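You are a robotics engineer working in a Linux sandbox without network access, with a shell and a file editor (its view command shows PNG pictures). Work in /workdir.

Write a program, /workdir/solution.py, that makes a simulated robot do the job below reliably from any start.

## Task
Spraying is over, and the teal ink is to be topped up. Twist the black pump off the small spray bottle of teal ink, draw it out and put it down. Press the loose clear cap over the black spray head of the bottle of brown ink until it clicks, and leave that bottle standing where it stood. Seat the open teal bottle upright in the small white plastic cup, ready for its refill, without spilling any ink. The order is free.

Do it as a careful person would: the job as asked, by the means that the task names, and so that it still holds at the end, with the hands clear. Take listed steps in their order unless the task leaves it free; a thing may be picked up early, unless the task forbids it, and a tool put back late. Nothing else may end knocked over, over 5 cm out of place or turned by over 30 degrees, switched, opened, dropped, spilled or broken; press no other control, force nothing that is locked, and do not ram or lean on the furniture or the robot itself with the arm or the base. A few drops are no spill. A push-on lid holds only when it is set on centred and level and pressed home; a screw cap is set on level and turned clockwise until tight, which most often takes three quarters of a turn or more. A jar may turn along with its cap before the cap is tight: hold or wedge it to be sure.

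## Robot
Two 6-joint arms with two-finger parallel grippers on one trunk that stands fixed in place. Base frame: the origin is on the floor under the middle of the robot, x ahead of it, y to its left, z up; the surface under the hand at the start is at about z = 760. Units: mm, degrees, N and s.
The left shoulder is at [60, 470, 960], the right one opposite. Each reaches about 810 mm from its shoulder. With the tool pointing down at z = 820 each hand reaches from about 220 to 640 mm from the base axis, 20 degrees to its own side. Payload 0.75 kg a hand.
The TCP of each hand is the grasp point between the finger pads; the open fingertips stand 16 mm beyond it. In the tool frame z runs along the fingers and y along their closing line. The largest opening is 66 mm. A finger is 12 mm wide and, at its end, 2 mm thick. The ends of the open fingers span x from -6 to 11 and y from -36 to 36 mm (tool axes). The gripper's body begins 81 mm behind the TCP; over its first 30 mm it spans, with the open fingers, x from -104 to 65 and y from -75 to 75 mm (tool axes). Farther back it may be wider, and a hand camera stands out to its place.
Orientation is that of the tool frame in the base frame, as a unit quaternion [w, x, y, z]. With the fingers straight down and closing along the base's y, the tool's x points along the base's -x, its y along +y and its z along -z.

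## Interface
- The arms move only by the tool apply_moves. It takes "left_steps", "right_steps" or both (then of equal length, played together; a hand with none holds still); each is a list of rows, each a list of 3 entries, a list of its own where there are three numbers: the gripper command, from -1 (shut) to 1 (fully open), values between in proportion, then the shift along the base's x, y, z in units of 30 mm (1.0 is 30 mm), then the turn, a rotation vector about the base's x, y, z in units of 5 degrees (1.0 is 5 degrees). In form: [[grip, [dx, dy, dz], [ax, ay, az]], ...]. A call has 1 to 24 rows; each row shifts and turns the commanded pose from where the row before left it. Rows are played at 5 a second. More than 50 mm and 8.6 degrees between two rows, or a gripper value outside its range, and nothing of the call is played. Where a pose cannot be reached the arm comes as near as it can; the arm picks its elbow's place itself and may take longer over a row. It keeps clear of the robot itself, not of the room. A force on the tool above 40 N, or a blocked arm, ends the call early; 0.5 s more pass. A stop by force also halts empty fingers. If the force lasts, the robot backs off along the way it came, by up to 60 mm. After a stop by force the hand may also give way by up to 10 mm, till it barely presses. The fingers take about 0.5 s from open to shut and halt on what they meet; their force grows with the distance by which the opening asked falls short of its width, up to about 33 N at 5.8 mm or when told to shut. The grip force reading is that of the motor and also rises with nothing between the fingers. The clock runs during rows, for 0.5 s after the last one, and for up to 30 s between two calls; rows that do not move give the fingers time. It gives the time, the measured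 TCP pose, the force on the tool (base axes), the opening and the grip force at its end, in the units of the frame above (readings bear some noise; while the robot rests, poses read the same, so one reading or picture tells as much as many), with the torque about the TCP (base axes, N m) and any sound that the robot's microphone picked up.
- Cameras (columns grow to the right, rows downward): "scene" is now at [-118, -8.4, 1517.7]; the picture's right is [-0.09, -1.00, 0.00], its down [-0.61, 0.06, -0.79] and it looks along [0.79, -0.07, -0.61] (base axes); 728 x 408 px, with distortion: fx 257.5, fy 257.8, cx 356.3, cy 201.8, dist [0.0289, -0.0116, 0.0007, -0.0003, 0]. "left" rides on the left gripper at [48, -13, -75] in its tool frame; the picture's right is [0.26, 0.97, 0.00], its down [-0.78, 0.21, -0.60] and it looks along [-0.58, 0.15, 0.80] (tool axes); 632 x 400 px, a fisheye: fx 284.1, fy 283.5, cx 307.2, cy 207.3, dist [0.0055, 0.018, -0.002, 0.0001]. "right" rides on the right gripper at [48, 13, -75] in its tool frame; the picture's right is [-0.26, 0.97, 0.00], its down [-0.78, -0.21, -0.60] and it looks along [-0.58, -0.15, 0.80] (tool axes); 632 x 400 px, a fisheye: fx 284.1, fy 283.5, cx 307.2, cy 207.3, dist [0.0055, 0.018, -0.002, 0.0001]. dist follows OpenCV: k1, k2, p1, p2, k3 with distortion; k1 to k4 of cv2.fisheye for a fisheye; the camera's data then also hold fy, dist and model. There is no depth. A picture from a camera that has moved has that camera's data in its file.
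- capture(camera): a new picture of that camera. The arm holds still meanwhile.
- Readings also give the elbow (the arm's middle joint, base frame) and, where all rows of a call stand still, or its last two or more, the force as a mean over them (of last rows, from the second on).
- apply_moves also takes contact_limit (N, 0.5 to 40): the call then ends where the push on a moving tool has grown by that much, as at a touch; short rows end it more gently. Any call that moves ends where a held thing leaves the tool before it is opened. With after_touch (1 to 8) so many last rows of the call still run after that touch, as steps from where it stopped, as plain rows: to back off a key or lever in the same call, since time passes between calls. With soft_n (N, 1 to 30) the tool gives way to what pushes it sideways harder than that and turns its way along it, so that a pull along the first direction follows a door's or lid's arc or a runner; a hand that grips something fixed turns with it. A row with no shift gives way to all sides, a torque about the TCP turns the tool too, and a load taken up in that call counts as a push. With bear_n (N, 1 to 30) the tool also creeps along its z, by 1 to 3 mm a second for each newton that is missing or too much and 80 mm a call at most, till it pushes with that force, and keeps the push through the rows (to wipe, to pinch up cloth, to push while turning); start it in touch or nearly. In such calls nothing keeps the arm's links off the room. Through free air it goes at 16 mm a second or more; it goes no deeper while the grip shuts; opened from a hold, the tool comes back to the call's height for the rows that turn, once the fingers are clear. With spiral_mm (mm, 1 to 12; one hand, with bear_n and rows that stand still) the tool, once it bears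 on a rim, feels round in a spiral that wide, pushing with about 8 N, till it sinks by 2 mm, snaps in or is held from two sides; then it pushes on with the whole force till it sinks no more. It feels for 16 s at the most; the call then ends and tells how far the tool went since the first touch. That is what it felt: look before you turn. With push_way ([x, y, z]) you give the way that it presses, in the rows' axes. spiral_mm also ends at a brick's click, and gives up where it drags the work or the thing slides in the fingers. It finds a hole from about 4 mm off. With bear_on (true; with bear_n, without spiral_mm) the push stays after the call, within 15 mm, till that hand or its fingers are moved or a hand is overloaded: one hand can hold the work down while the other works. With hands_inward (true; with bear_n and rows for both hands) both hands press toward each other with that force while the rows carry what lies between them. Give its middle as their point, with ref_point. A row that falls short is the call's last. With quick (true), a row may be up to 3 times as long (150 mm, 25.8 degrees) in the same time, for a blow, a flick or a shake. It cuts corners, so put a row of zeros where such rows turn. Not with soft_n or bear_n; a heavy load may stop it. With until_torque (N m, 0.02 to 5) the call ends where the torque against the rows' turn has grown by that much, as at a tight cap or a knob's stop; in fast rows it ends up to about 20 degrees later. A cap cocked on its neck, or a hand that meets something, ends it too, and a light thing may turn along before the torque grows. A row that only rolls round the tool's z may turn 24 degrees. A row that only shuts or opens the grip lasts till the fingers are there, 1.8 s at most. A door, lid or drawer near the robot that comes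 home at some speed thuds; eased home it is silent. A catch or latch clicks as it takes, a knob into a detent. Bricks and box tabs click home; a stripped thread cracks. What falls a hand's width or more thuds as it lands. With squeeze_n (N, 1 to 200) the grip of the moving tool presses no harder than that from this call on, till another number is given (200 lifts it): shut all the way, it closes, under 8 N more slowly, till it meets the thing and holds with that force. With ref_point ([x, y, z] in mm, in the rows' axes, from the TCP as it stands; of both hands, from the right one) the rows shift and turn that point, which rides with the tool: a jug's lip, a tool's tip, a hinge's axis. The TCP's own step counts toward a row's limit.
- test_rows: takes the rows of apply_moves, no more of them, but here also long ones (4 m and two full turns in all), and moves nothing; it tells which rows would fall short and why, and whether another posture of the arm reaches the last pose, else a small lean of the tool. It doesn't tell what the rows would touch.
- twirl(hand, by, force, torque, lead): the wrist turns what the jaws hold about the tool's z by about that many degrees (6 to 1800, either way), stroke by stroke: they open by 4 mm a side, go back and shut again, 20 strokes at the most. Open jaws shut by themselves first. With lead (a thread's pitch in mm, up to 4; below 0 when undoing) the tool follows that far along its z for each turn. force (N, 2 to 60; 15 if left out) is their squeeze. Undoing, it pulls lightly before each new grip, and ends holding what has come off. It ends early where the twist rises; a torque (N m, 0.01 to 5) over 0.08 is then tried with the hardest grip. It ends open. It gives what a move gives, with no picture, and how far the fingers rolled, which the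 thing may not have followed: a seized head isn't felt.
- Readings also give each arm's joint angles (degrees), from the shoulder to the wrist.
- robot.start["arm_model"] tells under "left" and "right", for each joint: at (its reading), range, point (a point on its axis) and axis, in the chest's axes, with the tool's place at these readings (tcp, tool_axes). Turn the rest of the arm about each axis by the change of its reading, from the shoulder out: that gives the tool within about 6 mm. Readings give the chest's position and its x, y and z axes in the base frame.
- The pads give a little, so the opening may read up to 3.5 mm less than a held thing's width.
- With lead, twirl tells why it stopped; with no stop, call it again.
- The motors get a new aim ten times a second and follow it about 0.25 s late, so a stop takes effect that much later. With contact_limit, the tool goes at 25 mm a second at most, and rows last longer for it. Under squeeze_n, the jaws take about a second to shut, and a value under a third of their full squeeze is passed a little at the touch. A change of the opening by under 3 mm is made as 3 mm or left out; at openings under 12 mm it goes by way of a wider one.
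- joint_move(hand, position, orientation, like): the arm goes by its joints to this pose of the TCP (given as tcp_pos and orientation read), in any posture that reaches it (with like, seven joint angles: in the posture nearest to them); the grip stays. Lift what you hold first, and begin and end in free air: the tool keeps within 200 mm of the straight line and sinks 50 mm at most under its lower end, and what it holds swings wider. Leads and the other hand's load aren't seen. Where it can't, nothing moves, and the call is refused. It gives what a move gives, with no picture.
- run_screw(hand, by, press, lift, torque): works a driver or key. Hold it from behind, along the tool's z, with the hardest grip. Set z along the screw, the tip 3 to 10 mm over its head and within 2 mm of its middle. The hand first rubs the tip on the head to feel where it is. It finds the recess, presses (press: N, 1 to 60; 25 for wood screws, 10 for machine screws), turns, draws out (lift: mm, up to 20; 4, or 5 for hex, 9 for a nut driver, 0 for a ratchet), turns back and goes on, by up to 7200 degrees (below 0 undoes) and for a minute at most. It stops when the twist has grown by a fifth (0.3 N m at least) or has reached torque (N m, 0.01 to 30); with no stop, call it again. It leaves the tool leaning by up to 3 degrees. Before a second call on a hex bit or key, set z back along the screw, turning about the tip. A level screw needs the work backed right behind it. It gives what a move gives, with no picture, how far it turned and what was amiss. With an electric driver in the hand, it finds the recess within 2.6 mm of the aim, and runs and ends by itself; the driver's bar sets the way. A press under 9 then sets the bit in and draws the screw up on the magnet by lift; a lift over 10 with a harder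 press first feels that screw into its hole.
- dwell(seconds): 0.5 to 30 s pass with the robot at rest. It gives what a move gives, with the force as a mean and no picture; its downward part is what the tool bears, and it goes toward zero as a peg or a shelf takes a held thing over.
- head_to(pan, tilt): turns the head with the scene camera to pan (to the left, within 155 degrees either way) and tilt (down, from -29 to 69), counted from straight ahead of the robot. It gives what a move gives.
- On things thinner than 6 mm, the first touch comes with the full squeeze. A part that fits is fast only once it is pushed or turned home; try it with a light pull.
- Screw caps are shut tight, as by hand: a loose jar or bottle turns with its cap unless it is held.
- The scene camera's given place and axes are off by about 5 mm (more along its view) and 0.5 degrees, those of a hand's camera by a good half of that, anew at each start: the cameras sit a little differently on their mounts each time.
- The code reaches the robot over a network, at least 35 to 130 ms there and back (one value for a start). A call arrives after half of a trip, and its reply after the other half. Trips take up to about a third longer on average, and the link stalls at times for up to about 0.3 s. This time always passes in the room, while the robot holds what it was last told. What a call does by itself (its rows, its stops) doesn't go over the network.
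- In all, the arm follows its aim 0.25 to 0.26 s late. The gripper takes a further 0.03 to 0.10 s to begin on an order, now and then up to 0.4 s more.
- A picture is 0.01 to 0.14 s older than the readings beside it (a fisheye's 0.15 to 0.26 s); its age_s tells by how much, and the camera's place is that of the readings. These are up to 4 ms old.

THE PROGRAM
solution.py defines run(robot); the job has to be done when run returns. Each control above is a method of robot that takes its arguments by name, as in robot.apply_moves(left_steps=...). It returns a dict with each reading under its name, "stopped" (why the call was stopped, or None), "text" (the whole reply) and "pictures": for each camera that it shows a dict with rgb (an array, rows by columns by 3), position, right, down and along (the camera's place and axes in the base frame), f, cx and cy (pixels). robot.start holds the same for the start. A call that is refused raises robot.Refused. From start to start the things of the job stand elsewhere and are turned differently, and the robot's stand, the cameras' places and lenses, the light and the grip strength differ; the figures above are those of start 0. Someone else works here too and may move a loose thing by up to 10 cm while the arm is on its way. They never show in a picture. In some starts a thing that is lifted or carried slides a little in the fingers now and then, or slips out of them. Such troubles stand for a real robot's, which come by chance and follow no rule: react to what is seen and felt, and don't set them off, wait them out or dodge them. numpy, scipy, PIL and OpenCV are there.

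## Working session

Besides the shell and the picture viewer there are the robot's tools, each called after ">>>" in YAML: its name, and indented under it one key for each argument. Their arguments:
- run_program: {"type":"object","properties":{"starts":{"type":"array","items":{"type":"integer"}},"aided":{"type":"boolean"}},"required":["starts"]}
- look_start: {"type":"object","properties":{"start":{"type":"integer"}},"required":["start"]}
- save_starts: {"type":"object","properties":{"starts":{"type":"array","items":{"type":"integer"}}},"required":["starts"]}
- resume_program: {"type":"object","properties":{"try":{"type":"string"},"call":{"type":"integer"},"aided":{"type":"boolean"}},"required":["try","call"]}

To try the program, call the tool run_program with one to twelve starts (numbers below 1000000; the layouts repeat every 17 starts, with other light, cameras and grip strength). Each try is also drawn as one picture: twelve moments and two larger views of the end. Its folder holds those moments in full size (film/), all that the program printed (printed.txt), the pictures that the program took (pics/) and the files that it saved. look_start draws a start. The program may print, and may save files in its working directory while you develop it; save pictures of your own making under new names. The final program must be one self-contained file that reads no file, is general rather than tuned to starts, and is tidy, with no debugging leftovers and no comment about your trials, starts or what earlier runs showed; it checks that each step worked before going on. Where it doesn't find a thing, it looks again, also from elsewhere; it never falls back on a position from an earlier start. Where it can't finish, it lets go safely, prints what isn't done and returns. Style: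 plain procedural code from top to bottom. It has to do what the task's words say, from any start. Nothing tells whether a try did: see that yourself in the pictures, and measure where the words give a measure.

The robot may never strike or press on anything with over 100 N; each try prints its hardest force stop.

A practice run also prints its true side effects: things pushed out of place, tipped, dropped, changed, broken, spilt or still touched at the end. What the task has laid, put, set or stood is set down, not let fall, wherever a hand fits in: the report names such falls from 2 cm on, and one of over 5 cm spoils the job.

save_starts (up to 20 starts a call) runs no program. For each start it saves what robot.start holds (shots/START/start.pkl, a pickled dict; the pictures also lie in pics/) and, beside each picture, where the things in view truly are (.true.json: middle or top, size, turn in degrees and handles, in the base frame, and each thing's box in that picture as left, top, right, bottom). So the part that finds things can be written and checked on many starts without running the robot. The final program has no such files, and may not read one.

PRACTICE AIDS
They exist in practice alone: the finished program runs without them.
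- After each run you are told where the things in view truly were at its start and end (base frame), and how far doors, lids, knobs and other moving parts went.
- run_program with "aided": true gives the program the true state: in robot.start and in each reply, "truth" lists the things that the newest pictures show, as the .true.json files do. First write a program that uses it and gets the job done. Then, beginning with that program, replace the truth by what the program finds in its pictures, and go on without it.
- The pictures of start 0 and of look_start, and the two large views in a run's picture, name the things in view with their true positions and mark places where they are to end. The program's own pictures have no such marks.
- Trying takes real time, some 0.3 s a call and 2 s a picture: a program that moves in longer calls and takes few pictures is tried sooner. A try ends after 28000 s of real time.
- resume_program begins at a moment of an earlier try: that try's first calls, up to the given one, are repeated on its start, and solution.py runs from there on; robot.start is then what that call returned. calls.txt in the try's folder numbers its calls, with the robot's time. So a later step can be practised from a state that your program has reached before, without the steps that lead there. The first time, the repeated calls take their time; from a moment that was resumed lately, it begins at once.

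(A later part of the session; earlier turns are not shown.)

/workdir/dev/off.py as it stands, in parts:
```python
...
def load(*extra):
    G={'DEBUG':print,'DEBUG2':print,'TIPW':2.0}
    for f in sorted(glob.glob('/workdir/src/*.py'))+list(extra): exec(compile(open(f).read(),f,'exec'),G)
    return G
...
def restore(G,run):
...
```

```bash
cd /workdir; cat src/70_job.py src/80_teal.py src/90_run.py dev/tap.py dev/lib.py dev/r.py dev/calls.py dev/capz.py dev/last.py
```

```text
# ---------------------------------------------------------------- the cap

def side_view(hand, name, swing):
    """A close picture of a standing thing from well aside of the way the hand will face."""
    foot = state["things"][name]
    options = []
    for tilt, aside in itertools.product((25, 35, 45, 55), (70, -70, 50, -50, 35, -35, 20, -20)):
        axes = stance(hand, foot, (tilt, swing + aside))
        point = foot + BULK[name][1] * UP - 62 * axes[:, 2]
        cost = approach_cost(hand, point, axes, FULL_OPENING, (), 30) - abs(aside) / 2
        options.append((cost, len(options), point, axes))
    set_grip(hand, FULL_OPENING)
    reach_over(hand, *min(options)[2:])
    return locate(hand, name)


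def set_cap_on(hand, grip):
    """Hook the near side of the cap's rim over the pump's seat and let the cap down on it."""
    things = state["things"]
    aside = side_view(hand, "brown", grip[1])
    pick_up(hand, "cap", grip)
    way = heading(hand, things["brown"], grip[1])
    carry_over(hand, things["brown"] + 125 * UP, way)
    for height, within in ((125, None), (112, 0.8)):
        carry(hand, things["brown"] + height * UP, way, within=within)
        view = locate(hand, "brown")
        things["brown"] = fit_shape([view, aside], SHAPES["brown"], things["brown"], shifts=2 * np.eye(3))[0]
        DEBUG2("both", things["brown"])
    carry(hand, things["brown"] + 110 * UP, way, within=0.8)
    carry(hand, things["brown"] + 97 * UP, way, step=5)
    look_at_held(hand)
    seat, leaning = things["brown"] + SEAT_TOP * UP, unit(UP - np.tan(np.radians(5)) * way)
    carry(hand, seat + 4 * UP - 1.0 * way, way, leaning, step=4, within=0.7)
    look(hand); TT("cap", "brown")
    for ahead, deep in ((-1.0, 0.5), (-0.2, 1.5), (0.6, 2.5), (1.4, 3.5)):
        follow(hand, line(hand, *holding_pose(hand, seat + ahead * way - deep * UP, way, leaning), 1.5), force=3)
        look(hand); DEBUG("sweep", held_place(hand)[0] - seat); TT("cap", "brown")
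        if held_place(hand)[0][2] < seat[2] - 3.5:
            break
    let_go(hand, 36)
    state["cap loose"] = hand, grip
    withdraw(hand, things["brown"][2] + 119)


def press_cap(hand):
    """Press on the cap's top with the shut fingertips, harder and harder, till it snaps home."""
    top = state["things"]["brown"] + 115 * UP
    axes = pose(hand)[1]
    tip = axes @ (FINGERTIP * [1, 0, 1])
    look(hand); TT("cap", "brown")
    set_grip(hand, 0, 10)
    move(hand, top + 7 * UP - tip, axes, step=5, within=1.0)
    state["heard"] = ""
    follow(hand, line(hand, top - tip, axes, 3), force=2)
    for force in (8, 13, 18, 23, 28, 32):
        if "snap" in state["heard"]:
            break
        q = inverse(hand, np.r_[(top - tip)[:2], pose(hand)[0][2]], axes, angles(hand))
        follow(hand, [q, q], force); DEBUG("press", force, pose(hand)[0] + tip - top, state["reply"][hand + "_contact_force"])
    relax(hand)
    withdraw(hand, top[2] + 10)
    set_grip(hand, FULL_OPENING)
    if "snap" not in state["heard"]:
        raise Failure("the cap has not clicked")
    del state["cap loose"]
    locate(hand, "brown"); TT("cap")


def take_cap_back(hand, grip):
    """Lift a cap that has not gone home off the bottle and stand it on the table."""
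    things, above = state["things"], (SEAT_TOP + GRASP["cap"]) * UP
    axes = stance(hand, things["brown"], grip)
    hover(hand, things["brown"] + above, axes)
    locate(hand, "brown")
    move(hand, things["brown"] + above, axes, step=8, within=1.0)
    clamp(hand, "cap", things["brown"] + SEAT_TOP * UP)
    del state["cap loose"]
    carry(hand, things["brown"] + 135 * UP, step=5)
    stand_aside(hand)


def cap_brown_bottle():
    things = state["things"]
    free_hands()
    if "cap loose" in state:
        take_cap_back(*state["cap loose"])
        free_hands()
    if "cap" in things:
        stops = [(things["cap"] + GRASP["cap"] * UP, 120), (things["brown"] + (SEAT_TOP + GRASP["cap"]) * UP, 30)]
        cost, *grip, hand = min(plan(hand, stops, GRASP_OPENING, ("cap", "brown"), range(0, 56, 5)) + (hand,) for hand in HANDS)
        DEBUG("plan", cost, grip, hand)
        set_cap_on(hand, grip)
        press_cap(hand)


# ---------------------------------------------------------------- the teal bottle

def upright_plan(foot):
    """Cost and grip for the left hand to take the teal bottle with its fingers straight down."""
    return plan("left", [(foot + GRASP["teal"] * UP, 60)], GRASP_OPENING, ("teal",), [0])


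def bring_near():
    """Stand the teal bottle where the left hand can take it from straight above."""
    foot, above = state["things"]["teal"], GRASP["teal"] * UP
    spots = [(np.linalg.norm(spot - foot) / 20 + max(0, 80 - room) / 3, tuple(spot)) for spot, room in free_spots(35)
             if 300 < np.linalg.norm((spot - SHOULDER["left"])[:2]) < 540]
    options = []
    for cost, spot in sorted(spots)[:12]:
        spot = np.array(spot)
        cost += 2 * upright_plan(spot)[0]
        for hand in HANDS:
            extra, *grip = plan(hand, [(foot + above, 30), (spot + above, 30)], GRASP_OPENING, ("teal",), range(0, 51, 10))
            options.append((cost + extra, len(options), hand, grip, spot))
    if not options:
        raise Failure("there is no free spot for the teal bottle")
    cost, _, hand, grip, spot = min(options)
    DEBUG("relay", cost, hand, grip, spot)
    pick_up(hand, "teal", grip)
    stand_on(hand, spot, heading(hand, spot, grip[1]))
    clear_away(hand)


def meeting_place():
    """Where the two hands can hold the bottle together: its foot, and the right hand's axes."""
    options = []
    for foot in itertools.product((300, 340, 380), (60, 100, 140), (910, 940, 1000)):
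        foot = np.array(foot, float)
        axes, upright = tool_axes(bearing("right", foot) + 25, 90, 180), stance("left", foot, (0, 0))
        cost = sum(posture("left", foot + (GRASP["teal"] + rise) * UP, upright)[1] for rise in (0, DRAW))
        for back in (0, 70):
            point = foot + SIDE_GRASP * UP - back * axes[:, 2]
            gap = clearance(point + hand_outline(FULL_OPENING) @ axes.T)
            cost += posture("right", point, axes)[1] + max(0, 30 - gap) ** 2 / 8
        options.append((cost, len(options), foot, axes))
    DEBUG2("meeting", min(options)[:3])
    return min(options)[2:]


def leave_meeting():
    """Open the right hand and draw it back from the place where the hands meet."""
    if "meeting" in state:
        foot, axes = state["meeting"]
        let_go("right", FULL_OPENING)
        move("right", foot + SIDE_GRASP * UP - 70 * axes[:, 2], axes, step=10)
        move("right", foot + (SIDE_GRASP + 60) * UP - 110 * axes[:, 2], axes)
        del state["meeting"]
        park("right")


def hold_between():
    """Lift the teal bottle by its collar with the left hand and take its body with the right."""
    free_hands()
    if upright_plan(state["things"]["teal"])[0] > 12:
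        bring_near()
    pick_up("left", "teal", upright_plan(state["things"]["teal"])[1:])
    foot, axes = meeting_place()
    carry_over("left", foot, heading("left", foot, 0))
    carry("left", foot, heading("left", foot, 0), within=1.5)
    look_at_held("left")
    foot, axis = held_place("left")
    set_grip("right", FULL_OPENING)
    travel("right", posture("right", foot + (SIDE_GRASP + 60) * UP - 110 * axes[:, 2], axes)[0])
    state["meeting"], views = (foot, axes), []
    for back, spread in ((70, 5), (35, 2), (0, 1)):
        move("right", foot + SIDE_GRASP * axis - back * axes[:, 2], axes, step=12, within=2.0 if back else 0.8)
        views.append(look("right"))
        lean = np.radians(1.5) * np.r_[-30 * axes[:, 1], axes[:, 1]]
        old = foot
        foot, axis, score = fit_shape(views[-2:], SHAPES["body"], foot, axis, spread * np.eye(3), [lean])
        DEBUG2("right sees", foot, foot - old, axis, score)
        if score < SURE_CLOSE["body"]:
            raise Failure("the right hand does not see the teal bottle")
        axes = turn(np.degrees(np.cross(axes[:, 0], axis) @ axes[:, 2]) * axes[:, 2]) @ axes
    clamp("right", "body", foot, axis=axis)
    look_at_held("right")
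    (left_foot, left_axis), (foot, axis) = held_place("left"), held_place("right")
    state["between arms"] = left_foot - foot + GRASP["teal"] * (left_axis - axis)
    DEBUG("gap", state["between arms"])


def offered():
    """Foot and axis of the bottle in the right hand, as the left arm has to aim at it."""
    foot, axis = held_place("right")
    return foot + state["between arms"], axis


def roll(hand, goal, pull=None):
    """Turn the last joint alone; with a pull, the hand draws upward with that force meanwhile."""
    q = angles(hand)
    back, ahead = friction(hand, q)
    command = q + (back + ahead) / 2
    if pull is not None:
        command[1] = q[1] + back[1]
        command += forward(hand, q)[2][2] / 1000 * pull / STIFFNESS
    play(hand, [np.r_[command[:5], angle] for angle in np.linspace(q[5], goal, int(abs(goal - q[5]) / 8) + 3)[1:]])


def undo_stroke():
    """Take the collar afresh and turn it two thirds of a turn. Returns how far a light pull then lifts it."""
    look_at_held("right")
    let_go("left", 38)
    foot, axis = offered()
    if np.linalg.norm(foot + GRASP["teal"] * axis - pose("left")[0]) > 4:
        move("left", foot + GRASP["teal"] * axis, step=8, within=1.0)
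    roll("left", -120)
    clamp("left", "teal", foot, axis=axis)
    apart = pose("left")[0][2] - pose("right")[0][2]
    roll("left", 120, 2)
    roll("left", 120, 6)
    DEBUG("stroke", pose("left")[0][2] - pose("right")[0][2] - apart); TT("teal", "pump"); show("left"); show("right")
    return pose("left")[0][2] - pose("right")[0][2] - apart


def twist_off():
    """Undo the collar stroke by stroke, till a light pull lifts it, and draw the pump out."""
    if holds("left") != "pump":
        if not any(undo_stroke() > 8 for _ in range(4)):
            set_grip("right", 0)
            raise Failure("the pump has not come loose")
        state["held"]["left"]["name"] = "pump"
    foot = offered()[0]
    for _ in range(3):
        missing = foot[2] + DRAW - held_place("left")[0][2]
        if missing > 8:
            move("left", pose("left")[0] + missing * UP, step=6)
            look_at_held("left")
    look_at_held("right"); TT("teal", "pump")


def beside(point, axes):
    """A pose of the left hand, swung round its shoulder to the side away from the right hand."""
    swing = turn([0, 0, 20])
    return SHOULDER["left"] + swing @ (point - SHOULDER["left"]), swing @ axes


def pump_spot(height):
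    """A free spot for the pump, and the tool's pose there, that the left arm reaches clear of the right."""
    position, axes = pose("right")
    others = np.vstack([position + hand_outline(30) @ axes.T, position + 20 * axes[:, 2]])
    options = []
    for (spot, room), swing in itertools.product(free_spots(40), (0, 30, -30, 60, -60, 90, -90)):
        axes = stance("left", spot, (50, swing))
        point = spot - 25 * heading("left", spot, swing) + 21 * UP
        wrist = point - WRIST_TO_TCP * axes[:, 2]
        if bearing("left", wrist) > bearing("left", position) + 15 and np.linalg.norm(wrist - SHOULDER["left"]) < 590:
            points = point + hand_outline(45) @ axes.T
            apart = np.linalg.norm((points[:, None] - others)[..., :2], axis=-1).min()
            cost = max(0, 85 - room) / 2 + max(0, 100 - apart) ** 2 / 60 + abs(swing) / 15
            if apart > 40:
                options.append((cost, len(options), spot, point, axes))
    best = (np.inf,)
    for cost, *option in sorted(options):
        if cost < best[0]:
            best = min(best, (cost + approach_cost("left", *option[2:], 45, (), height - TABLE - 21), *option))
    if best[0] == np.inf:
        raise Failure("there is no free spot for the pump")
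    DEBUG("pump spot", best[0], len(options), best[2], best[4][:, 2])
    return best[2:]


def lay_pump_down():
    """Lean the pump over, set the end of its tube on the table and lower the collar after it."""
    if holds("left"):
        height = offered()[0][2] + 160
        spot, point, axes = pump_spot(height)
        position = pose("left")[0]
        if position[2] < height:
            move("left", np.r_[position[:2], height])
        elif np.linalg.norm((position - offered()[0])[:2]) < 60:
            move("left", *beside(*pose("left")))
        travel("left", posture("left", np.r_[point[:2], height], axes)[0])
        move("left", point + 60 * UP, axes)
        move("left", point + (30 + 0.6 * look_at_held("left")) * UP, axes, step=8)
        set_grip("left", 0, 8)
        move("left", point, axes, step=4); show("left")
        let_go("left", 45)
        state["things"]["pump"] = spot
    move("left", np.r_[pose("left")[0][:2], offered()[0][2] + 160])
    look("left"); TT("pump")


def cup_plan(stops=()):
    """Cost and grip for the left hand to stand the open bottle in the cup."""
    stops = [(state["things"]["cup"] + (CUP_FLOOR + GRASP["body"]) * UP, 90), *stops]
    return plan("left", stops, 38, ("cup", "body"), range(0, 36, 5))


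def take_over():
    """Pass the open bottle from the right hand to the left, which takes it by its shoulder."""
    if holds("right"):
        look_at_held("right")
        foot, axis = offered()
        grasp = foot + GRASP["body"] * axis
        axes = turn(np.degrees(np.cross(UP, axis))) @ stance("left", grasp, (cup_plan()[1], 0))
        let_go("left", GRASP_OPENING)
        if np.linalg.norm((pose("left")[0] - grasp)[:2]) > 30:
            travel("left", posture("left", *beside(grasp + 90 * UP, axes))[0])
        move("left", grasp + 80 * UP, axes)
        move("left", grasp + 25 * UP, axes, step=8, within=1.5)
        move("left", grasp, axes, step=8, within=0.8)
        clamp("left", "body", foot, axis=axis)
    leave_meeting()
    look_at_held("left"); TT("teal")


def seat_in_cup():
    """Stand the open bottle in the cup; if the grip does not suit the cup's place, by way of the table."""
    things = state["things"]
    if holds("left"):
        ways = [heading("left", things["cup"], swing) for swing in (0, 20, -20, 40, -40, 60, -60, 90, -90)]
        costs = [approach_cost("left", *holding_pose("left", things["cup"] + CUP_FLOOR * UP, way), 38, ("cup",), 90)
                 for way in ways]
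        DEBUG2("cup costs", np.array(costs))
        if min(costs) > 40:
            stand_aside("left")
        way = ways[np.argmin(costs + 0.3 * np.arange(len(ways)))]
    if not holds("left") and "body" in things:
        grip = cup_plan([(things["body"] + GRASP["body"] * UP, 60)])[1:]
        pick_up("left", "body", grip)
        way = heading("left", things["cup"], grip[1])
    if holds("left"):
        carry_over("left", things["cup"] + 80 * UP, way)
        for height, within in ((80, 1.5), (40, 1.0)):
            carry("left", things["cup"] + height * UP, way, step=10, within=within)
            look_at_held("left", locate("left", "cup"))
        put_down("left", things["cup"] + CUP_FLOOR * UP, 37)
        things.pop("body", None)
        withdraw("left", TABLE + 85)
        set_grip("left", FULL_OPENING)
    view = locate("left", "cup")
    foot, _, score = fit_shape([view], SHAPES["body"], things["cup"] + CUP_FLOOR * UP)
    DEBUG("seated", foot - things["cup"], score); TT("teal", "cup")
    if score < 0.45 or np.linalg.norm(foot - things["cup"]) > 12:
        raise Failure("the teal bottle is not seen standing in the cup")


# ---------------------------------------------------------------- the job

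def look_round():
    """Calibrate the arms and cameras, find the things and map the free table."""
    centre, mat = work_centre()
    views = survey(centre)
    calibrate(views, (centre + mat) / 2)
    names = ("brown", "teal", "cup", "cap")
    for name in names:
        foot = search(name, views[1:], centre, 420)
        if foot is not None:
            state["things"][name] = foot
    for name in names:
        if name not in state["things"]:
            hand = min(HANDS, key=lambda hand: np.linalg.norm(centre - SHOULDER[hand]) - 100 * SIDE[hand])
            reach_over(hand, centre + 220 * UP, stance(hand, centre, (15, 0)))
            seek(hand, name, centre)
            clear_away(hand)
    map_table(views[1:], centre)


STEPS = [(look_round, "finding the things"),
         (cap_brown_bottle, "capping the brown bottle"),
         (hold_between, "taking hold of the teal bottle"),
         (twist_off, "twisting the pump off"),
         (lay_pump_down, "laying the pump down"),
         (take_over, "passing the open bottle to the left hand"),
         (seat_in_cup, "seating the teal bottle in the cup")]


def attempt(step, tries):
    """Do a step, and again after a mishap. Returns whether it worked."""
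    for _ in range(tries):
        try:
            step()
            return True
        except (Failure, state["robot"].Refused) as trouble:
            print("Trouble: %s." % trouble); DEBUG2("TROUBLE", trouble); TT("teal", "brown", "cap", "cup", "pump")
    return False


def run(robot, first=0):
    if not first: begin(robot)
    done = first
    while done < len(STEPS) and attempt(STEPS[done][0], 5):
        done += 1
        checkpoint(str(done))
    if holds("right") == "body":
        attempt(take_over, 2)
    if holds("right") != "body" and "work_bearing" in state:
        attempt(free_hands, 2)
    if done < len(STEPS):
        print("Not done: %s." % ", ".join(words for _, words in STEPS[done:]))
    else:
        print("The job is done.")


# ---- development wrapper
import pickle as _pickle, time as _time
_LOG = []
TRUTH = {}
TIPW = 2.0
def DEBUG(*a):
    np.set_printoptions(precision=2, suppress=True, linewidth=200)
    DEBUG2(*a)
    print("[%.0f #%d]" % (state["reply"].get("clock", 0), len(_LOG)), *a)
def DEBUG2(*a):
    _FINE.append('[%.0f #%d] ' % (state['reply'].get('clock', 0), len(_LOG)) + ' '.join(map(str, a)))
_FINE = []
def _note(o):
    for t in o.get('truth') or []:
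        if 'size' in t and 'centre' in t: TRUTH[t['name']] = t
class _Tap:
    def __init__(s, robot):
        s.r = robot; s.start = robot.start; s.Refused = robot.Refused
        _LOG.append(('start', {}, robot.start)); _note(robot.start)
    def __getattr__(s, n):
        f = getattr(s.r, n)
        def g(**k):
            o = f(**k); _LOG.append((n, k, o)); _note(o)
            if n != 'capture':
                extra = [l for l in o['text'].split('\n') if l and not l.startswith(('left_', 'right_', 'chest', 'head pan', 'clock', 'left joints', 'right joints'))]
                if extra: DEBUG('  TEXT', n, extra)
            return o
        return g
_run = run
def run(robot):
    try:
        _run(_Tap(robot))
    finally:
        _pickle.dump(_LOG, open('log.pkl', 'wb'))
        _pickle.dump({k: state.get(k) for k in ('offset', 'camera_fix', 'mount', 'things', 'model')}, open('state.pkl', 'wb'))
        open('fine.txt', 'w').write('\n'.join(_FINE))
        print('cpu', _time.process_time())
NAMES={'teal':'teal ink mister','brown':'brown ink mister','cap':'brown ink mister clear overcap','cup':'mixing cup','pump':'teal ink mister pump collar','body':'teal ink mister'}
def TT(*names):
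    DEBUG2('   truth',[(n,t['centre'],t.get('tilt'),t.get('yaw')) for n in names for t in [TRUTH.get(NAMES.get(n,n))] if t])
def show(hand):
    r=state['reply']; DEBUG2(hand,'pose',pose(hand)[0],'F',r[hand+'_contact_force'],'T',r[hand+'_torque'],'w',opening(hand),'gf',r[hand+'_grip_force'],'e',angles(hand)-state['command'][hand])
def checkpoint(tag):
    S={k:v for k,v in state.items() if k not in ('robot','views')}
    S['calls']=state.get('calls',0)+len(_LOG)-1
    _pickle.dump(S,open('ck_%s.pkl'%tag,'wb')); DEBUG2('CHECKPOINT',tag,'call',S['calls'])
def restore(robot,run,tag,calls=None):
    state.clear(); state.update(_pickle.load(open('/workdir/runs/%s/ck_%s.pkl'%(run,tag),'rb'))); state['robot']=robot
    if calls: state['calls']=calls
def run(robot):
    restore(robot,'019_start0','both',210)
    twist_off()
from off import *
G=load(); run='/workdir/runs/'+sys.argv[1]; L,views,truth=restore(G,run); st=G['state']; h=sys.argv[2]
for i in range(int(sys.argv[3]),int(sys.argv[4])):
    n,k,o=L[i]
    if 'left_tcp_pos' not in o: print(i,n); continue
    st['reply']=o
    tr=[(t['name'][-12:],t['centre'],t.get('tilt')) for t in o.get('truth') or [] if t['name'] in sys.argv[5:]]
    print(i,n,len(k.get(h+'_steps',[])),o['clock'],G['pose'](h)[0],'w',o[h+'_grip_width'],o[h+'_grip_force'],'F',o[h+'_contact_force'],tr,list(o['pictures']))
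import sys,pickle
for run in sys.argv[1:]:
    L=pickle.load(open('/workdir/runs/%s/log.pkl'%run,'rb')); out=[]; last=None
    for i,(n,k,o) in enumerate(L):
        T={t['name']:t for t in o.get('truth') or [] if 'size' in t or 'now' in t}
        c=T.get('brown ink mister clear overcap'); b=T.get('brown ink mister'); h=T.get('brown ink mister spray head')
        if c and b and 850<c['centre'][2]<886 and abs(c['centre'][0]-b['centre'][0])+abs(c['centre'][1]-b['centre'][1])<15 and n=='apply_moves':
            hand='left' if 'left_steps' in k else 'right'
            s='(%d,%d,%d t%d/%d F%.0f%s)'%(c['centre'][0]-b['centre'][0],c['centre'][1]-b['centre'][1],c['centre'][2],c['tilt'],b['tilt'],o[hand+'_contact_force'][2],' h%.1f'%h['now'] if h and h['now']>0.05 else '')
            out.append('%d'%i+s)
            if c['centre'][2]==856: break
    print(run,' '.join(out)[:1300])
import sys,glob,cv2,numpy as np
run=sys.argv[1]; sel=sys.argv[2:]
fs=sorted(glob.glob('/workdir/runs/%s/pics/*.png'%run))
idx=[int(s) for s in sel]
ims=[cv2.resize(cv2.imread(fs[i]),(632,400)) for i in idx]
for im,i in zip(ims,idx): cv2.putText(im,fs[i].split('/')[-1],(5,20),0,.6,(0,255,255),1)
ims=[(255*(im/255)**.75).astype(np.uint8) for im in ims]
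c=min(3,len(ims)); ims+=[ims[0]*0]*(-len(ims)%c)
cv2.imwrite('/workdir/pics/sheet.png',np.vstack([np.hstack(ims[i:i+c]) for i in range(0,len(ims),c)]))
```

```bash
cd /workdir; python3 dev/calls.py 023_start12 left 335 362 'teal ink mister' 'mixing cup'; sed -n '/CHECKPOINT 6/,$p' runs/023_start12/fine.txt | cut -c1-260 | head -60; ls runs/023_start12 runs/023_start12/film; cat runs/023_start12/calls.txt | sed -n 345,360p | cut -c1-200
```

```text
[401 #330] CHECKPOINT 6 call 329
[401 #330] cup costs [ 3.59 39.55  3.8    inf  4.73   inf  6.36   inf 35.58]
[405 #332]    moved left [-1.3 -0.  -0.9]
[406 #334] held body slid 0.7 across -0.1 turned 0.1 1.06 0.5 [423.27  56.21 946.89] 28.5
[406 #334]    truth [('body', [420.0, 56.0, 982.0], 1, -41.0)]
[410 #335]    settle left [1.4 0.8 0.6] 0.29 [-0.14 -0.11  0.08 -0.1  -0.17  0.08]
[411 #336]    settle left [-0.4  0.3  0.6] 0.32 [ 0.08 -0.1   0.06 -0.19  0.11  0.38]
[412 #337]    moved left [-0.4 -0.   0.2]
[413 #339] locate cup [420.45  57.3  760.  ] [-1.32  1.26  0.  ] 1.75
[413 #339]    truth [('cup', [417.0, 58.0, 788.0], 0, 179.0)]
[413 #339] held body slid -0.5 across 0.1 turned 0.1 1.14 0.0 [422.1   55.96 839.32] 28.5
[413 #339]    truth [('body', [419.0, 57.0, 875.0], 1, -41.0)]
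[415 #340]    settle left [-0.3 -0.4 -0.5] 0.25 [ 0.01 -0.07  0.22  0.11 -0.31 -0.2 ]
[416 #341]    moved left [-0.1 -0.7 -0.3]
[417 #343] locate cup [421.94  57.18 760.  ] [ 1.49 -0.11  0.  ] 1.44
[417 #343]    truth [('cup', [417.0, 58.0, 788.0], 0, 179.0)]
[417 #343] held body slid 0.8 across 0.1 turned 0.5 1.35 0.5 [420.46  58.21 801.35] 28.5
[417 #343]    truth [('body', [417.0, 59.0, 836.0], 2, -41.0)]
[419 #344]    settle left [ 1.  -0.3  1.6] 0.21 [-0.02 -0.02 -0.29 -0.11  0.21  0.18]
[419 #345]    settle left [0.5 0.1 1.8] 0.2 [ 0.01 -0.11 -0.16 -0.19  0.23  0.18]
[420 #346]    settle left [0.6 0.1 1.7] 0.2 [ 0.01 -0.04 -0.27 -0.19  0.34  0.18]
[421 #347]    settle left [0.5 0.  1.6] 0.19 [ 0.02 -0.02 -0.27 -0.19  0.33  0.18]
[422 #348]    settle left [0.5 0.  1.4] 0.2 [ 0.02 -0.01 -0.27 -0.19  0.32  0.18]
[422 #349]    moved left [ 0.5  0.2 -0.1]
[424 #350] left pose [422.05  56.12 820.81] F [-0.5, 0.0, 12.3] T [0.18, 0.36, -0.01] w 28.5 gf 22.7 e [ 0.12 -0.21 -0.51  0.15  0.87  0.12]
[430 #354]    moved left [ 0.5 -0.7 -1. ]
[432 #357] locate cup [417.57  56.89 760.  ] [-4.37 -0.29  0.  ] 0.4
[432 #357]    truth [('cup', [401.0, 111.0, 787.0], 83, -179.0)]
[434 #359]    moved left [-0.6  0.6 -2.8]
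[436 #361]    moved left [0.3 0.  1.5]
[438 #363]    moved left [-0.2  1.2  0.2]
[441 #367]    moved left [ 1.6  0.3 -0.2]
[446 #371]    moved left [ 0.5 -0.8 -0.1]
[449 #375]    moved left [-0.  -0.3 -2.4]
[453 #379]    moved left [ 1.7  1.6 -1. ]
[454 #381] search cup [400.06 113.43 760.  ] 0.5334797017481094  next [0.53 0.4  0.37 0.35]
[454 #381] found again cup [400.06 113.43 760.  ]
[454 #381]    truth [('cup', [401.0, 111.0, 787.0], 83, -179.0)]
[454 #381] TROUBLE the cup was not where it had been seen
[454 #381]    truth [('teal', [404.0, 69.0, 776.0], 95, -174.0), ('brown', [423.0, -3.0, 797.0], 0, -94.0), ('cap', [423.0, -3.0, 856.0], 0, -90.0), ('cup', [401.0, 111.0, 787.0], 83, -179.0), ('pump', [314.0, 258.0, 775.0], 92, 138.0)]
[456 #383] locate cup [406.7  115.03 760.  ] [6.63 1.6  0.  ] 0.81
[456 #383]    truth [('cup', [401.0, 111.0, 787.0], 83, -179.0)]
[459 #385]    moved left [-0.3 -0.1 -0.7]
[462 #389]    moved left [ 0.3  0.2 -0.5]
[467 #393]    moved left [ 0.1 -0.  -1.1]
[471 #397]    moved left [-0.1 -0.2 -0. ]
[475 #401]    moved left [ 0.9  0.3 -1.8]
[476 #403] search cup [401.94 112.18 760.  ] 0.6281031471226095  next [0.63 0.44 0.41 0.38]
[476 #403] found again cup [401.94 112.18 760.  ]
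[476 #403]    truth [('cup', [401.0, 111.0, 787.0], 83, -179.0)]
[476 #403] TROUBLE the cup was not where it had been seen
[476 #403]    truth [('teal', [404.0, 69.0, 776.0], 95, -174.0), ('brown', [423.0, -3.0, 797.0], 0, -94.0), ('cap', [423.0, -3.0, 856.0], 0, -90.0), ('cup', [401.0, 111.0, 787.0], 83, -179.0), ('pump', [314.0, 258.0, 775.0], 92, 138.0)]
[478 #405] locate cup [402.09 110.78 760.  ] [ 0.15 -1.41  0.  ] 1.0
[478 #405]    truth [('cup', [401.0, 111.0, 787.0], 83, -179.0)]
[478 #405] seated [1.02 8.68 4.  ] 0.41430542535819975
[478 #405]    truth [('teal', [404.0, 69.0, 776.0], 95, -174.0), ('cup', [401.0, 111.0, 787.0], 83, -179.0)]
[478 #405] TROUBLE the teal bottle is not seen standing in the cup
[478 #405]    truth [('teal', [404.0, 69.0, 776.0], 95, -174.0), ('brown', [423.0, -3.0, 797.0], 0, -94.0), ('cap', [423.0, -3.0, 856.0], 0, -90.0), ('cup', [401.0, 111.0, 787.0], 83, -179.0), ('pump', [314.0, 258.0, 775.0], 92, 138.0)]
[479 #407] locate cup [402.09 110.78 760.  ] [-0.  0.  0.] 0.96
[479 #407]    truth [('cup', [401.0, 111.0, 787.0], 83, -179.0)]
runs/023_start12:
calls.txt
ck_1.pkl
ck_2.pkl
ck_3.pkl
ck_4.pkl
ck_5.pkl
ck_6.pkl
film
film.png
fine.txt
log.pkl
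pics
printed.txt
solution.py
state.pkl

runs/023_start12/film:
00_0s.png
01_18s.png
02_41s.png
03_85s.png
04_111s.png
05_138s.png
06_163s.png
07_210s.png
08_258s.png
09_320s.png
10_405s.png
11_483s.png
345 420.1 s apply_moves
346 420.8 s apply_moves
347 421.6 s apply_moves
348 422.5 s apply_moves
349 424.2 s apply_moves
350 425.0 s apply_moves
351 426.6 s apply_moves
352 428.7 s apply_moves
353 429.5 s apply_moves
354 431.1 s apply_moves
355 432.2 s dwell
356 432.3 s capture
357 433.3 s apply_moves
358 434.1 s apply_moves
359 435.2 s apply_moves
360 436.0 s apply_movesTraceback (most recent call last):
  File "/workdir/dev/calls.py", line 7, in <module>
    tr=[(t['name'][-12:],t['centre'],t.get('tilt')) for t in o.get('truth') or [] if t['name'] in sys.argv[5:]]
                         ~^^^^^^^^^^
KeyError: 'centre'
```

```bash
cd /workdir; sed -i "s/t\['centre'\],t.get('tilt')) for t in o.get('truth') or \[\] if t\['name'\] in sys.argv\[5:\]/t['centre'],t.get('tilt')) for t in o.get('truth') or [] if 'centre' in t and t['name'] in sys.argv[5:]/" dev/calls.py; python3 dev/calls.py 023_start12 left 338 360 'teal ink mister' 'mixing cup' 'brown ink mister' | cut -c1-260
```

```text
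338 capture
339 apply_moves 6 415.0 [420.38  58.11 855.33] w 28.5 23.2 F [2.6, -2.0, 4.5] [('l ink mister', [417.0, 58.0, 836.0], 2), ('mixing cup', [417.0, 58.0, 788.0], 0), ('n ink mister', [422.0, -2.0, 797.0], 0)] []
340 apply_moves 1 415.8 [420.16  58.4  855.15] w 28.5 23.0 F [-5.9, 6.3, -0.2] [('l ink mister', [417.0, 59.0, 836.0], 2), ('mixing cup', [417.0, 58.0, 788.0], 0), ('n ink mister', [422.0, -2.0, 797.0], 0)] []
341 dwell 0 416.9 [420.14  58.44 855.45] w 28.5 22.9 F [-5.8, 6.3, 0.5] [('l ink mister', [417.0, 59.0, 836.0], 2), ('mixing cup', [417.0, 58.0, 788.0], 0), ('n ink mister', [422.0, -2.0, 797.0], 0)] []
342 capture
343 apply_moves 5 418.6 [420.83  57.6  824.5 ] w 28.5 23.2 F [-3.4, 2.2, 3.2] [('l ink mister', [417.0, 58.0, 805.0], 2), ('mixing cup', [417.0, 58.0, 788.0], 0), ('n ink mister', [422.0, -2.0, 797.0], 0)] []
344 apply_moves 1 419.4 [421.26  57.24 824.31] w 28.5 23.0 F [-1.6, 0.0, -1.8] [('l ink mister', [418.0, 58.0, 805.0], 2), ('mixing cup', [417.0, 58.0, 788.0], 0), ('n ink mister', [422.0, -2.0, 797.0], 0)] []
345 apply_moves 1 420.1 [421.22  57.28 824.41] w 28.5 22.2 F [16.6, -18.8, 0.5] [('l ink mister', [418.0, 58.0, 805.0], 2), ('mixing cup', [417.0, 58.0, 788.0], 0), ('n ink mister', [422.0, -2.0, 797.0], 0)] []
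346 apply_moves 1 420.8 [421.26  57.32 824.55] w 28.5 22.7 F [11.5, -13.4, 0.0] [('l ink mister', [418.0, 58.0, 805.0], 2), ('mixing cup', [417.0, 58.0, 788.0], 0), ('n ink mister', [422.0, -2.0, 797.0], 0)] []
347 apply_moves 1 421.6 [421.28  57.29 824.71] w 28.5 22.8 F [8.5, -10.9, -1.1] [('l ink mister', [418.0, 58.0, 805.0], 2), ('mixing cup', [417.0, 58.0, 788.0], 0), ('n ink mister', [422.0, -2.0, 797.0], 0)] []
348 apply_moves 1 422.5 [421.33  57.16 826.23] w 28.5 22.9 F [-8.3, 10.0, 0.2] [('l ink mister', [418.0, 58.0, 807.0], 2), ('mixing cup', [417.0, 58.0, 788.0], 0), ('n ink mister', [422.0, -2.0, 797.0], 0)] []
349 apply_moves 6 424.2 [422.05  56.12 820.81] w 28.5 22.7 F [-0.5, 0.0, 12.3] [('l ink mister', [419.0, 57.0, 801.0], 2), ('mixing cup', [418.0, 57.0, 788.0], 0), ('n ink mister', [422.0, -2.0, 797.0], 0)] []
350 apply_moves 1 425.0 [422.16  56.   820.84] w 28.5 22.8 F [-1.7, 3.6, -0.8] [('l ink mister', [419.0, 57.0, 801.0], 2), ('mixing cup', [418.0, 57.0, 788.0], 0), ('n ink mister', [422.0, -2.0, 797.0], 0)] []
351 apply_moves 2 426.6 [422.57  55.89 820.91] w 35.9 0.1 F [2.7, -2.1, 0.0] [('l ink mister', [420.0, 58.0, 801.0], 1), ('mixing cup', [419.0, 57.0, 788.0], 0), ('n ink mister', [422.0, -2.0, 797.0], 0)] []
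352 apply_moves 8 428.7 [422.54  56.2  869.93] w 37.4 0.1 F [2.8, -3.3, -6.8] [('l ink mister', [412.0, 62.0, 813.0], 34), ('mixing cup', [401.0, 75.0, 796.0], 34), ('n ink mister', [423.0, -9.0, 798.0], 8)] []
353 apply_moves 1 429.5 [422.07  56.61 869.99] w 37.4 0.2 F [-5.2, 4.4, -3.8] [('l ink mister', [404.0, 69.0, 776.0], 95), ('n ink mister', [425.0, -2.0, 798.0], 4), ('mixing cup', [401.0, 111.0, 787.0], 83)] []
354 apply_moves 2 431.1 [422.16  56.77 869.52] w 65.5 0.0 F [-5.7, 6.0, -2.7] [('l ink mister', [404.0, 69.0, 776.0], 95), ('n ink mister', [423.0, -3.0, 797.0], 1), ('mixing cup', [401.0, 111.0, 787.0], 83)] []
355 dwell 0 432.2 [422.01  56.57 869.61] w 65.5 0.1 F [-4.3, 4.9, -1.8] [('l ink mister', [404.0, 69.0, 776.0], 95), ('n ink mister', [423.0, -3.0, 797.0], 0), ('mixing cup', [401.0, 111.0, 787.0], 83)] []
356 capture
357 apply_moves 2 433.3 [422.6   56.53 900.6 ] w 65.5 0.1 F [2.5, -3.4, -7.1] [('l ink mister', [404.0, 69.0, 776.0], 95), ('n ink mister', [423.0, -3.0, 797.0], 0), ('mixing cup', [401.0, 111.0, 787.0], 83)] []
358 apply_moves 1 434.1 [422.62  56.   902.84] w 65.5 0.0 F [-8.0, 9.1, -3.8] [('l ink mister', [404.0, 69.0, 776.0], 95), ('n ink mister', [423.0, -3.0, 797.0], 0), ('mixing cup', [401.0, 111.0, 787.0], 83)] []
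359 apply_moves 3 435.2 [409.34  70.71 954.36] w 65.5 0.0 F [17.1, -17.9, 0.1] [('l ink mister', [404.0, 69.0, 776.0], 95), ('mixing cup', [401.0, 111.0, 787.0], 83), ('n ink mister', [423.0, -3.0, 797.0], 0)] []
```

```bash
cd /workdir; cat > dev/rel.py <<'E'
from off import *
G=load()
for r in sys.argv[1:]:
    run='/workdir/runs/'+r; L,views,truth=restore(G,run); st=G['state']
    for i,(n,k,o) in enumerate(L):
        s=k.get('left_steps')
        if s and abs(s[0][0]-(2*37/66-1))<1e-6 and len(s)==2 and not any(s[0][1]):
            for j in (i-1,i,i+1):
                st['reply']=L[j][2]; p,a=G['pose']('left')
                T={t['name']:t for t in L[j][2].get('truth') or [] if 'centre' in t}
                print(r,j,p,'z',a[:,2],'w',L[j][2]['left_grip_width'],[(T[n]['centre'],T[n]['tilt']) for n in ('teal ink mister','mixing cup') if n in T])
E
python3 dev/rel.py 022_start1 023_start5 023_start12; ls runs | tail -20; cat dev/off.py
```

```text
022_start1 339 [491.   135.62 820.25] z [ 0.07 -0.05 -1.  ] w 28.7 [([491.0, 134.0, 801.0], 0), ([488.0, 138.0, 788.0], 0)]
022_start1 340 [491.34 135.56 821.14] z [ 0.07 -0.05 -1.  ] w 36.7 [([491.0, 134.0, 801.0], 0), ([487.0, 137.0, 788.0], 0)]
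022_start1 341 [491.26 135.56 821.05] z [ 0.07 -0.05 -1.  ] w 36.7 [([491.0, 134.0, 801.0], 0), ([487.0, 137.0, 788.0], 0)]
023_start5 382 [334.63 426.67 822.62] z [-0.02  0.01 -1.  ] w 28.8 [([333.0, 430.0, 801.0], 1), ([330.0, 432.0, 788.0], 0)]
023_start5 383 [334.5  426.68 822.58] z [-0.02  0.01 -1.  ] w 37.0 [([332.0, 430.0, 801.0], 0), ([330.0, 432.0, 788.0], 0)]
023_start5 384 [334.57 425.76 869.26] z [-0.03  0.01 -1.  ] w 37.0 [([332.0, 430.0, 801.0], 0), ([330.0, 432.0, 788.0], 0)]
023_start12 350 [422.16  56.   820.84] z [ 0.04 -0.05 -1.  ] w 28.5 [([419.0, 57.0, 801.0], 2), ([418.0, 57.0, 788.0], 0)]
023_start12 351 [422.57  55.89 820.91] z [ 0.05 -0.05 -1.  ] w 35.9 [([420.0, 58.0, 801.0], 1), ([419.0, 57.0, 788.0], 0)]
023_start12 352 [422.54  56.2  869.93] z [ 0.05 -0.05 -1.  ] w 37.4 [([412.0, 62.0, 813.0], 34), ([401.0, 75.0, 796.0], 34)]
008_start0
008_start9
009_start0
010_start0
011_start0
012_start0
013_start0
014_start0
015_start0
016_start0
017_start0
018_start0
019_start0
020_start0
021_start0
022_start1
023_start12
023_start3
023_start5
023_start6
# offline access to the sources
import sys, pickle, glob, numpy as np
np.set_printoptions(precision=2, suppress=True, linewidth=200)
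def load(*extra):
    G={'DEBUG':print,'DEBUG2':print,'TIPW':2.0}
    for f in sorted(glob.glob('/workdir/src/*.py'))+list(extra): exec(compile(open(f).read(),f,'exec'),G)
    return G
class Fake:
    def __init__(s,start): s.start=start
def restore(G,run):
    L=pickle.load(open(run+'/log.pkl','rb')); S=pickle.load(open(run+'/state.pkl','rb'))
    st=G['state']
    try: G['begin'](Fake(L[0][2]))
    except KeyError: pass
    for k in ('offset','camera_fix','mount','model','things'):
        if k in S: st[k]=S[k]
    views=[]; truth={}
    for i,(n,k,o) in enumerate(L):
        if 'left_tcp_pos' in o: st['reply']=o
        for t in o.get('truth') or []:
            if 'centre' in t: truth[t['name']]=t
        if n=='capture':
            c=k['camera']; p=o['pictures'][c]
            v={'camera':c,'picture':p,'rgb':np.asarray(p['rgb']).astype(np.float32),'i':i,'truth':dict(truth),'reply':st['reply']}
            v['grey']=v['rgb'].mean(2)
            if c!='scene': v['q'],v['opening']=G['angles'](c),G['opening'](c)
            v['place']=G['camera_place'](v,st['offset'],st['camera_fix']); views.append(v)
    return L,views,truth
```

```bash
cd /workdir; python3 - <<'E'
import pickle
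L=pickle.load(open('runs/023_start12/log.pkl','rb'))
for t in L[351][2]['truth']:
    if t['name'] in('mixing cup','teal ink mister'): print(t)
E
ls runs/023_start12/pics | tail -40 | head -20
```

```text
{'name': 'teal ink mister', 'centre': [420.0, 58.0, 801.0], 'size': [30.0, 30.0, 74.0], 'yaw': -40.0, 'tilt': 1, 'foot_top_z': [764.0, 839.0]}
{'name': 'mixing cup', 'centre': [419.0, 57.0, 788.0], 'size': [62.0, 60.0, 55.0], 'yaw': 179.0, 'tilt': 0, 'foot_top_z': [760.0, 816.0]}
342_right.json
342_right.png
365_left.json
365_left.png
370_left.json
370_left.png
375_left.json
375_left.png
379_left.json
379_left.png
394_left.json
394_left.png
402_left.json
402_left.png
406_left.json
406_left.png
410_left.json
410_left.png
415_left.json
415_left.png
```

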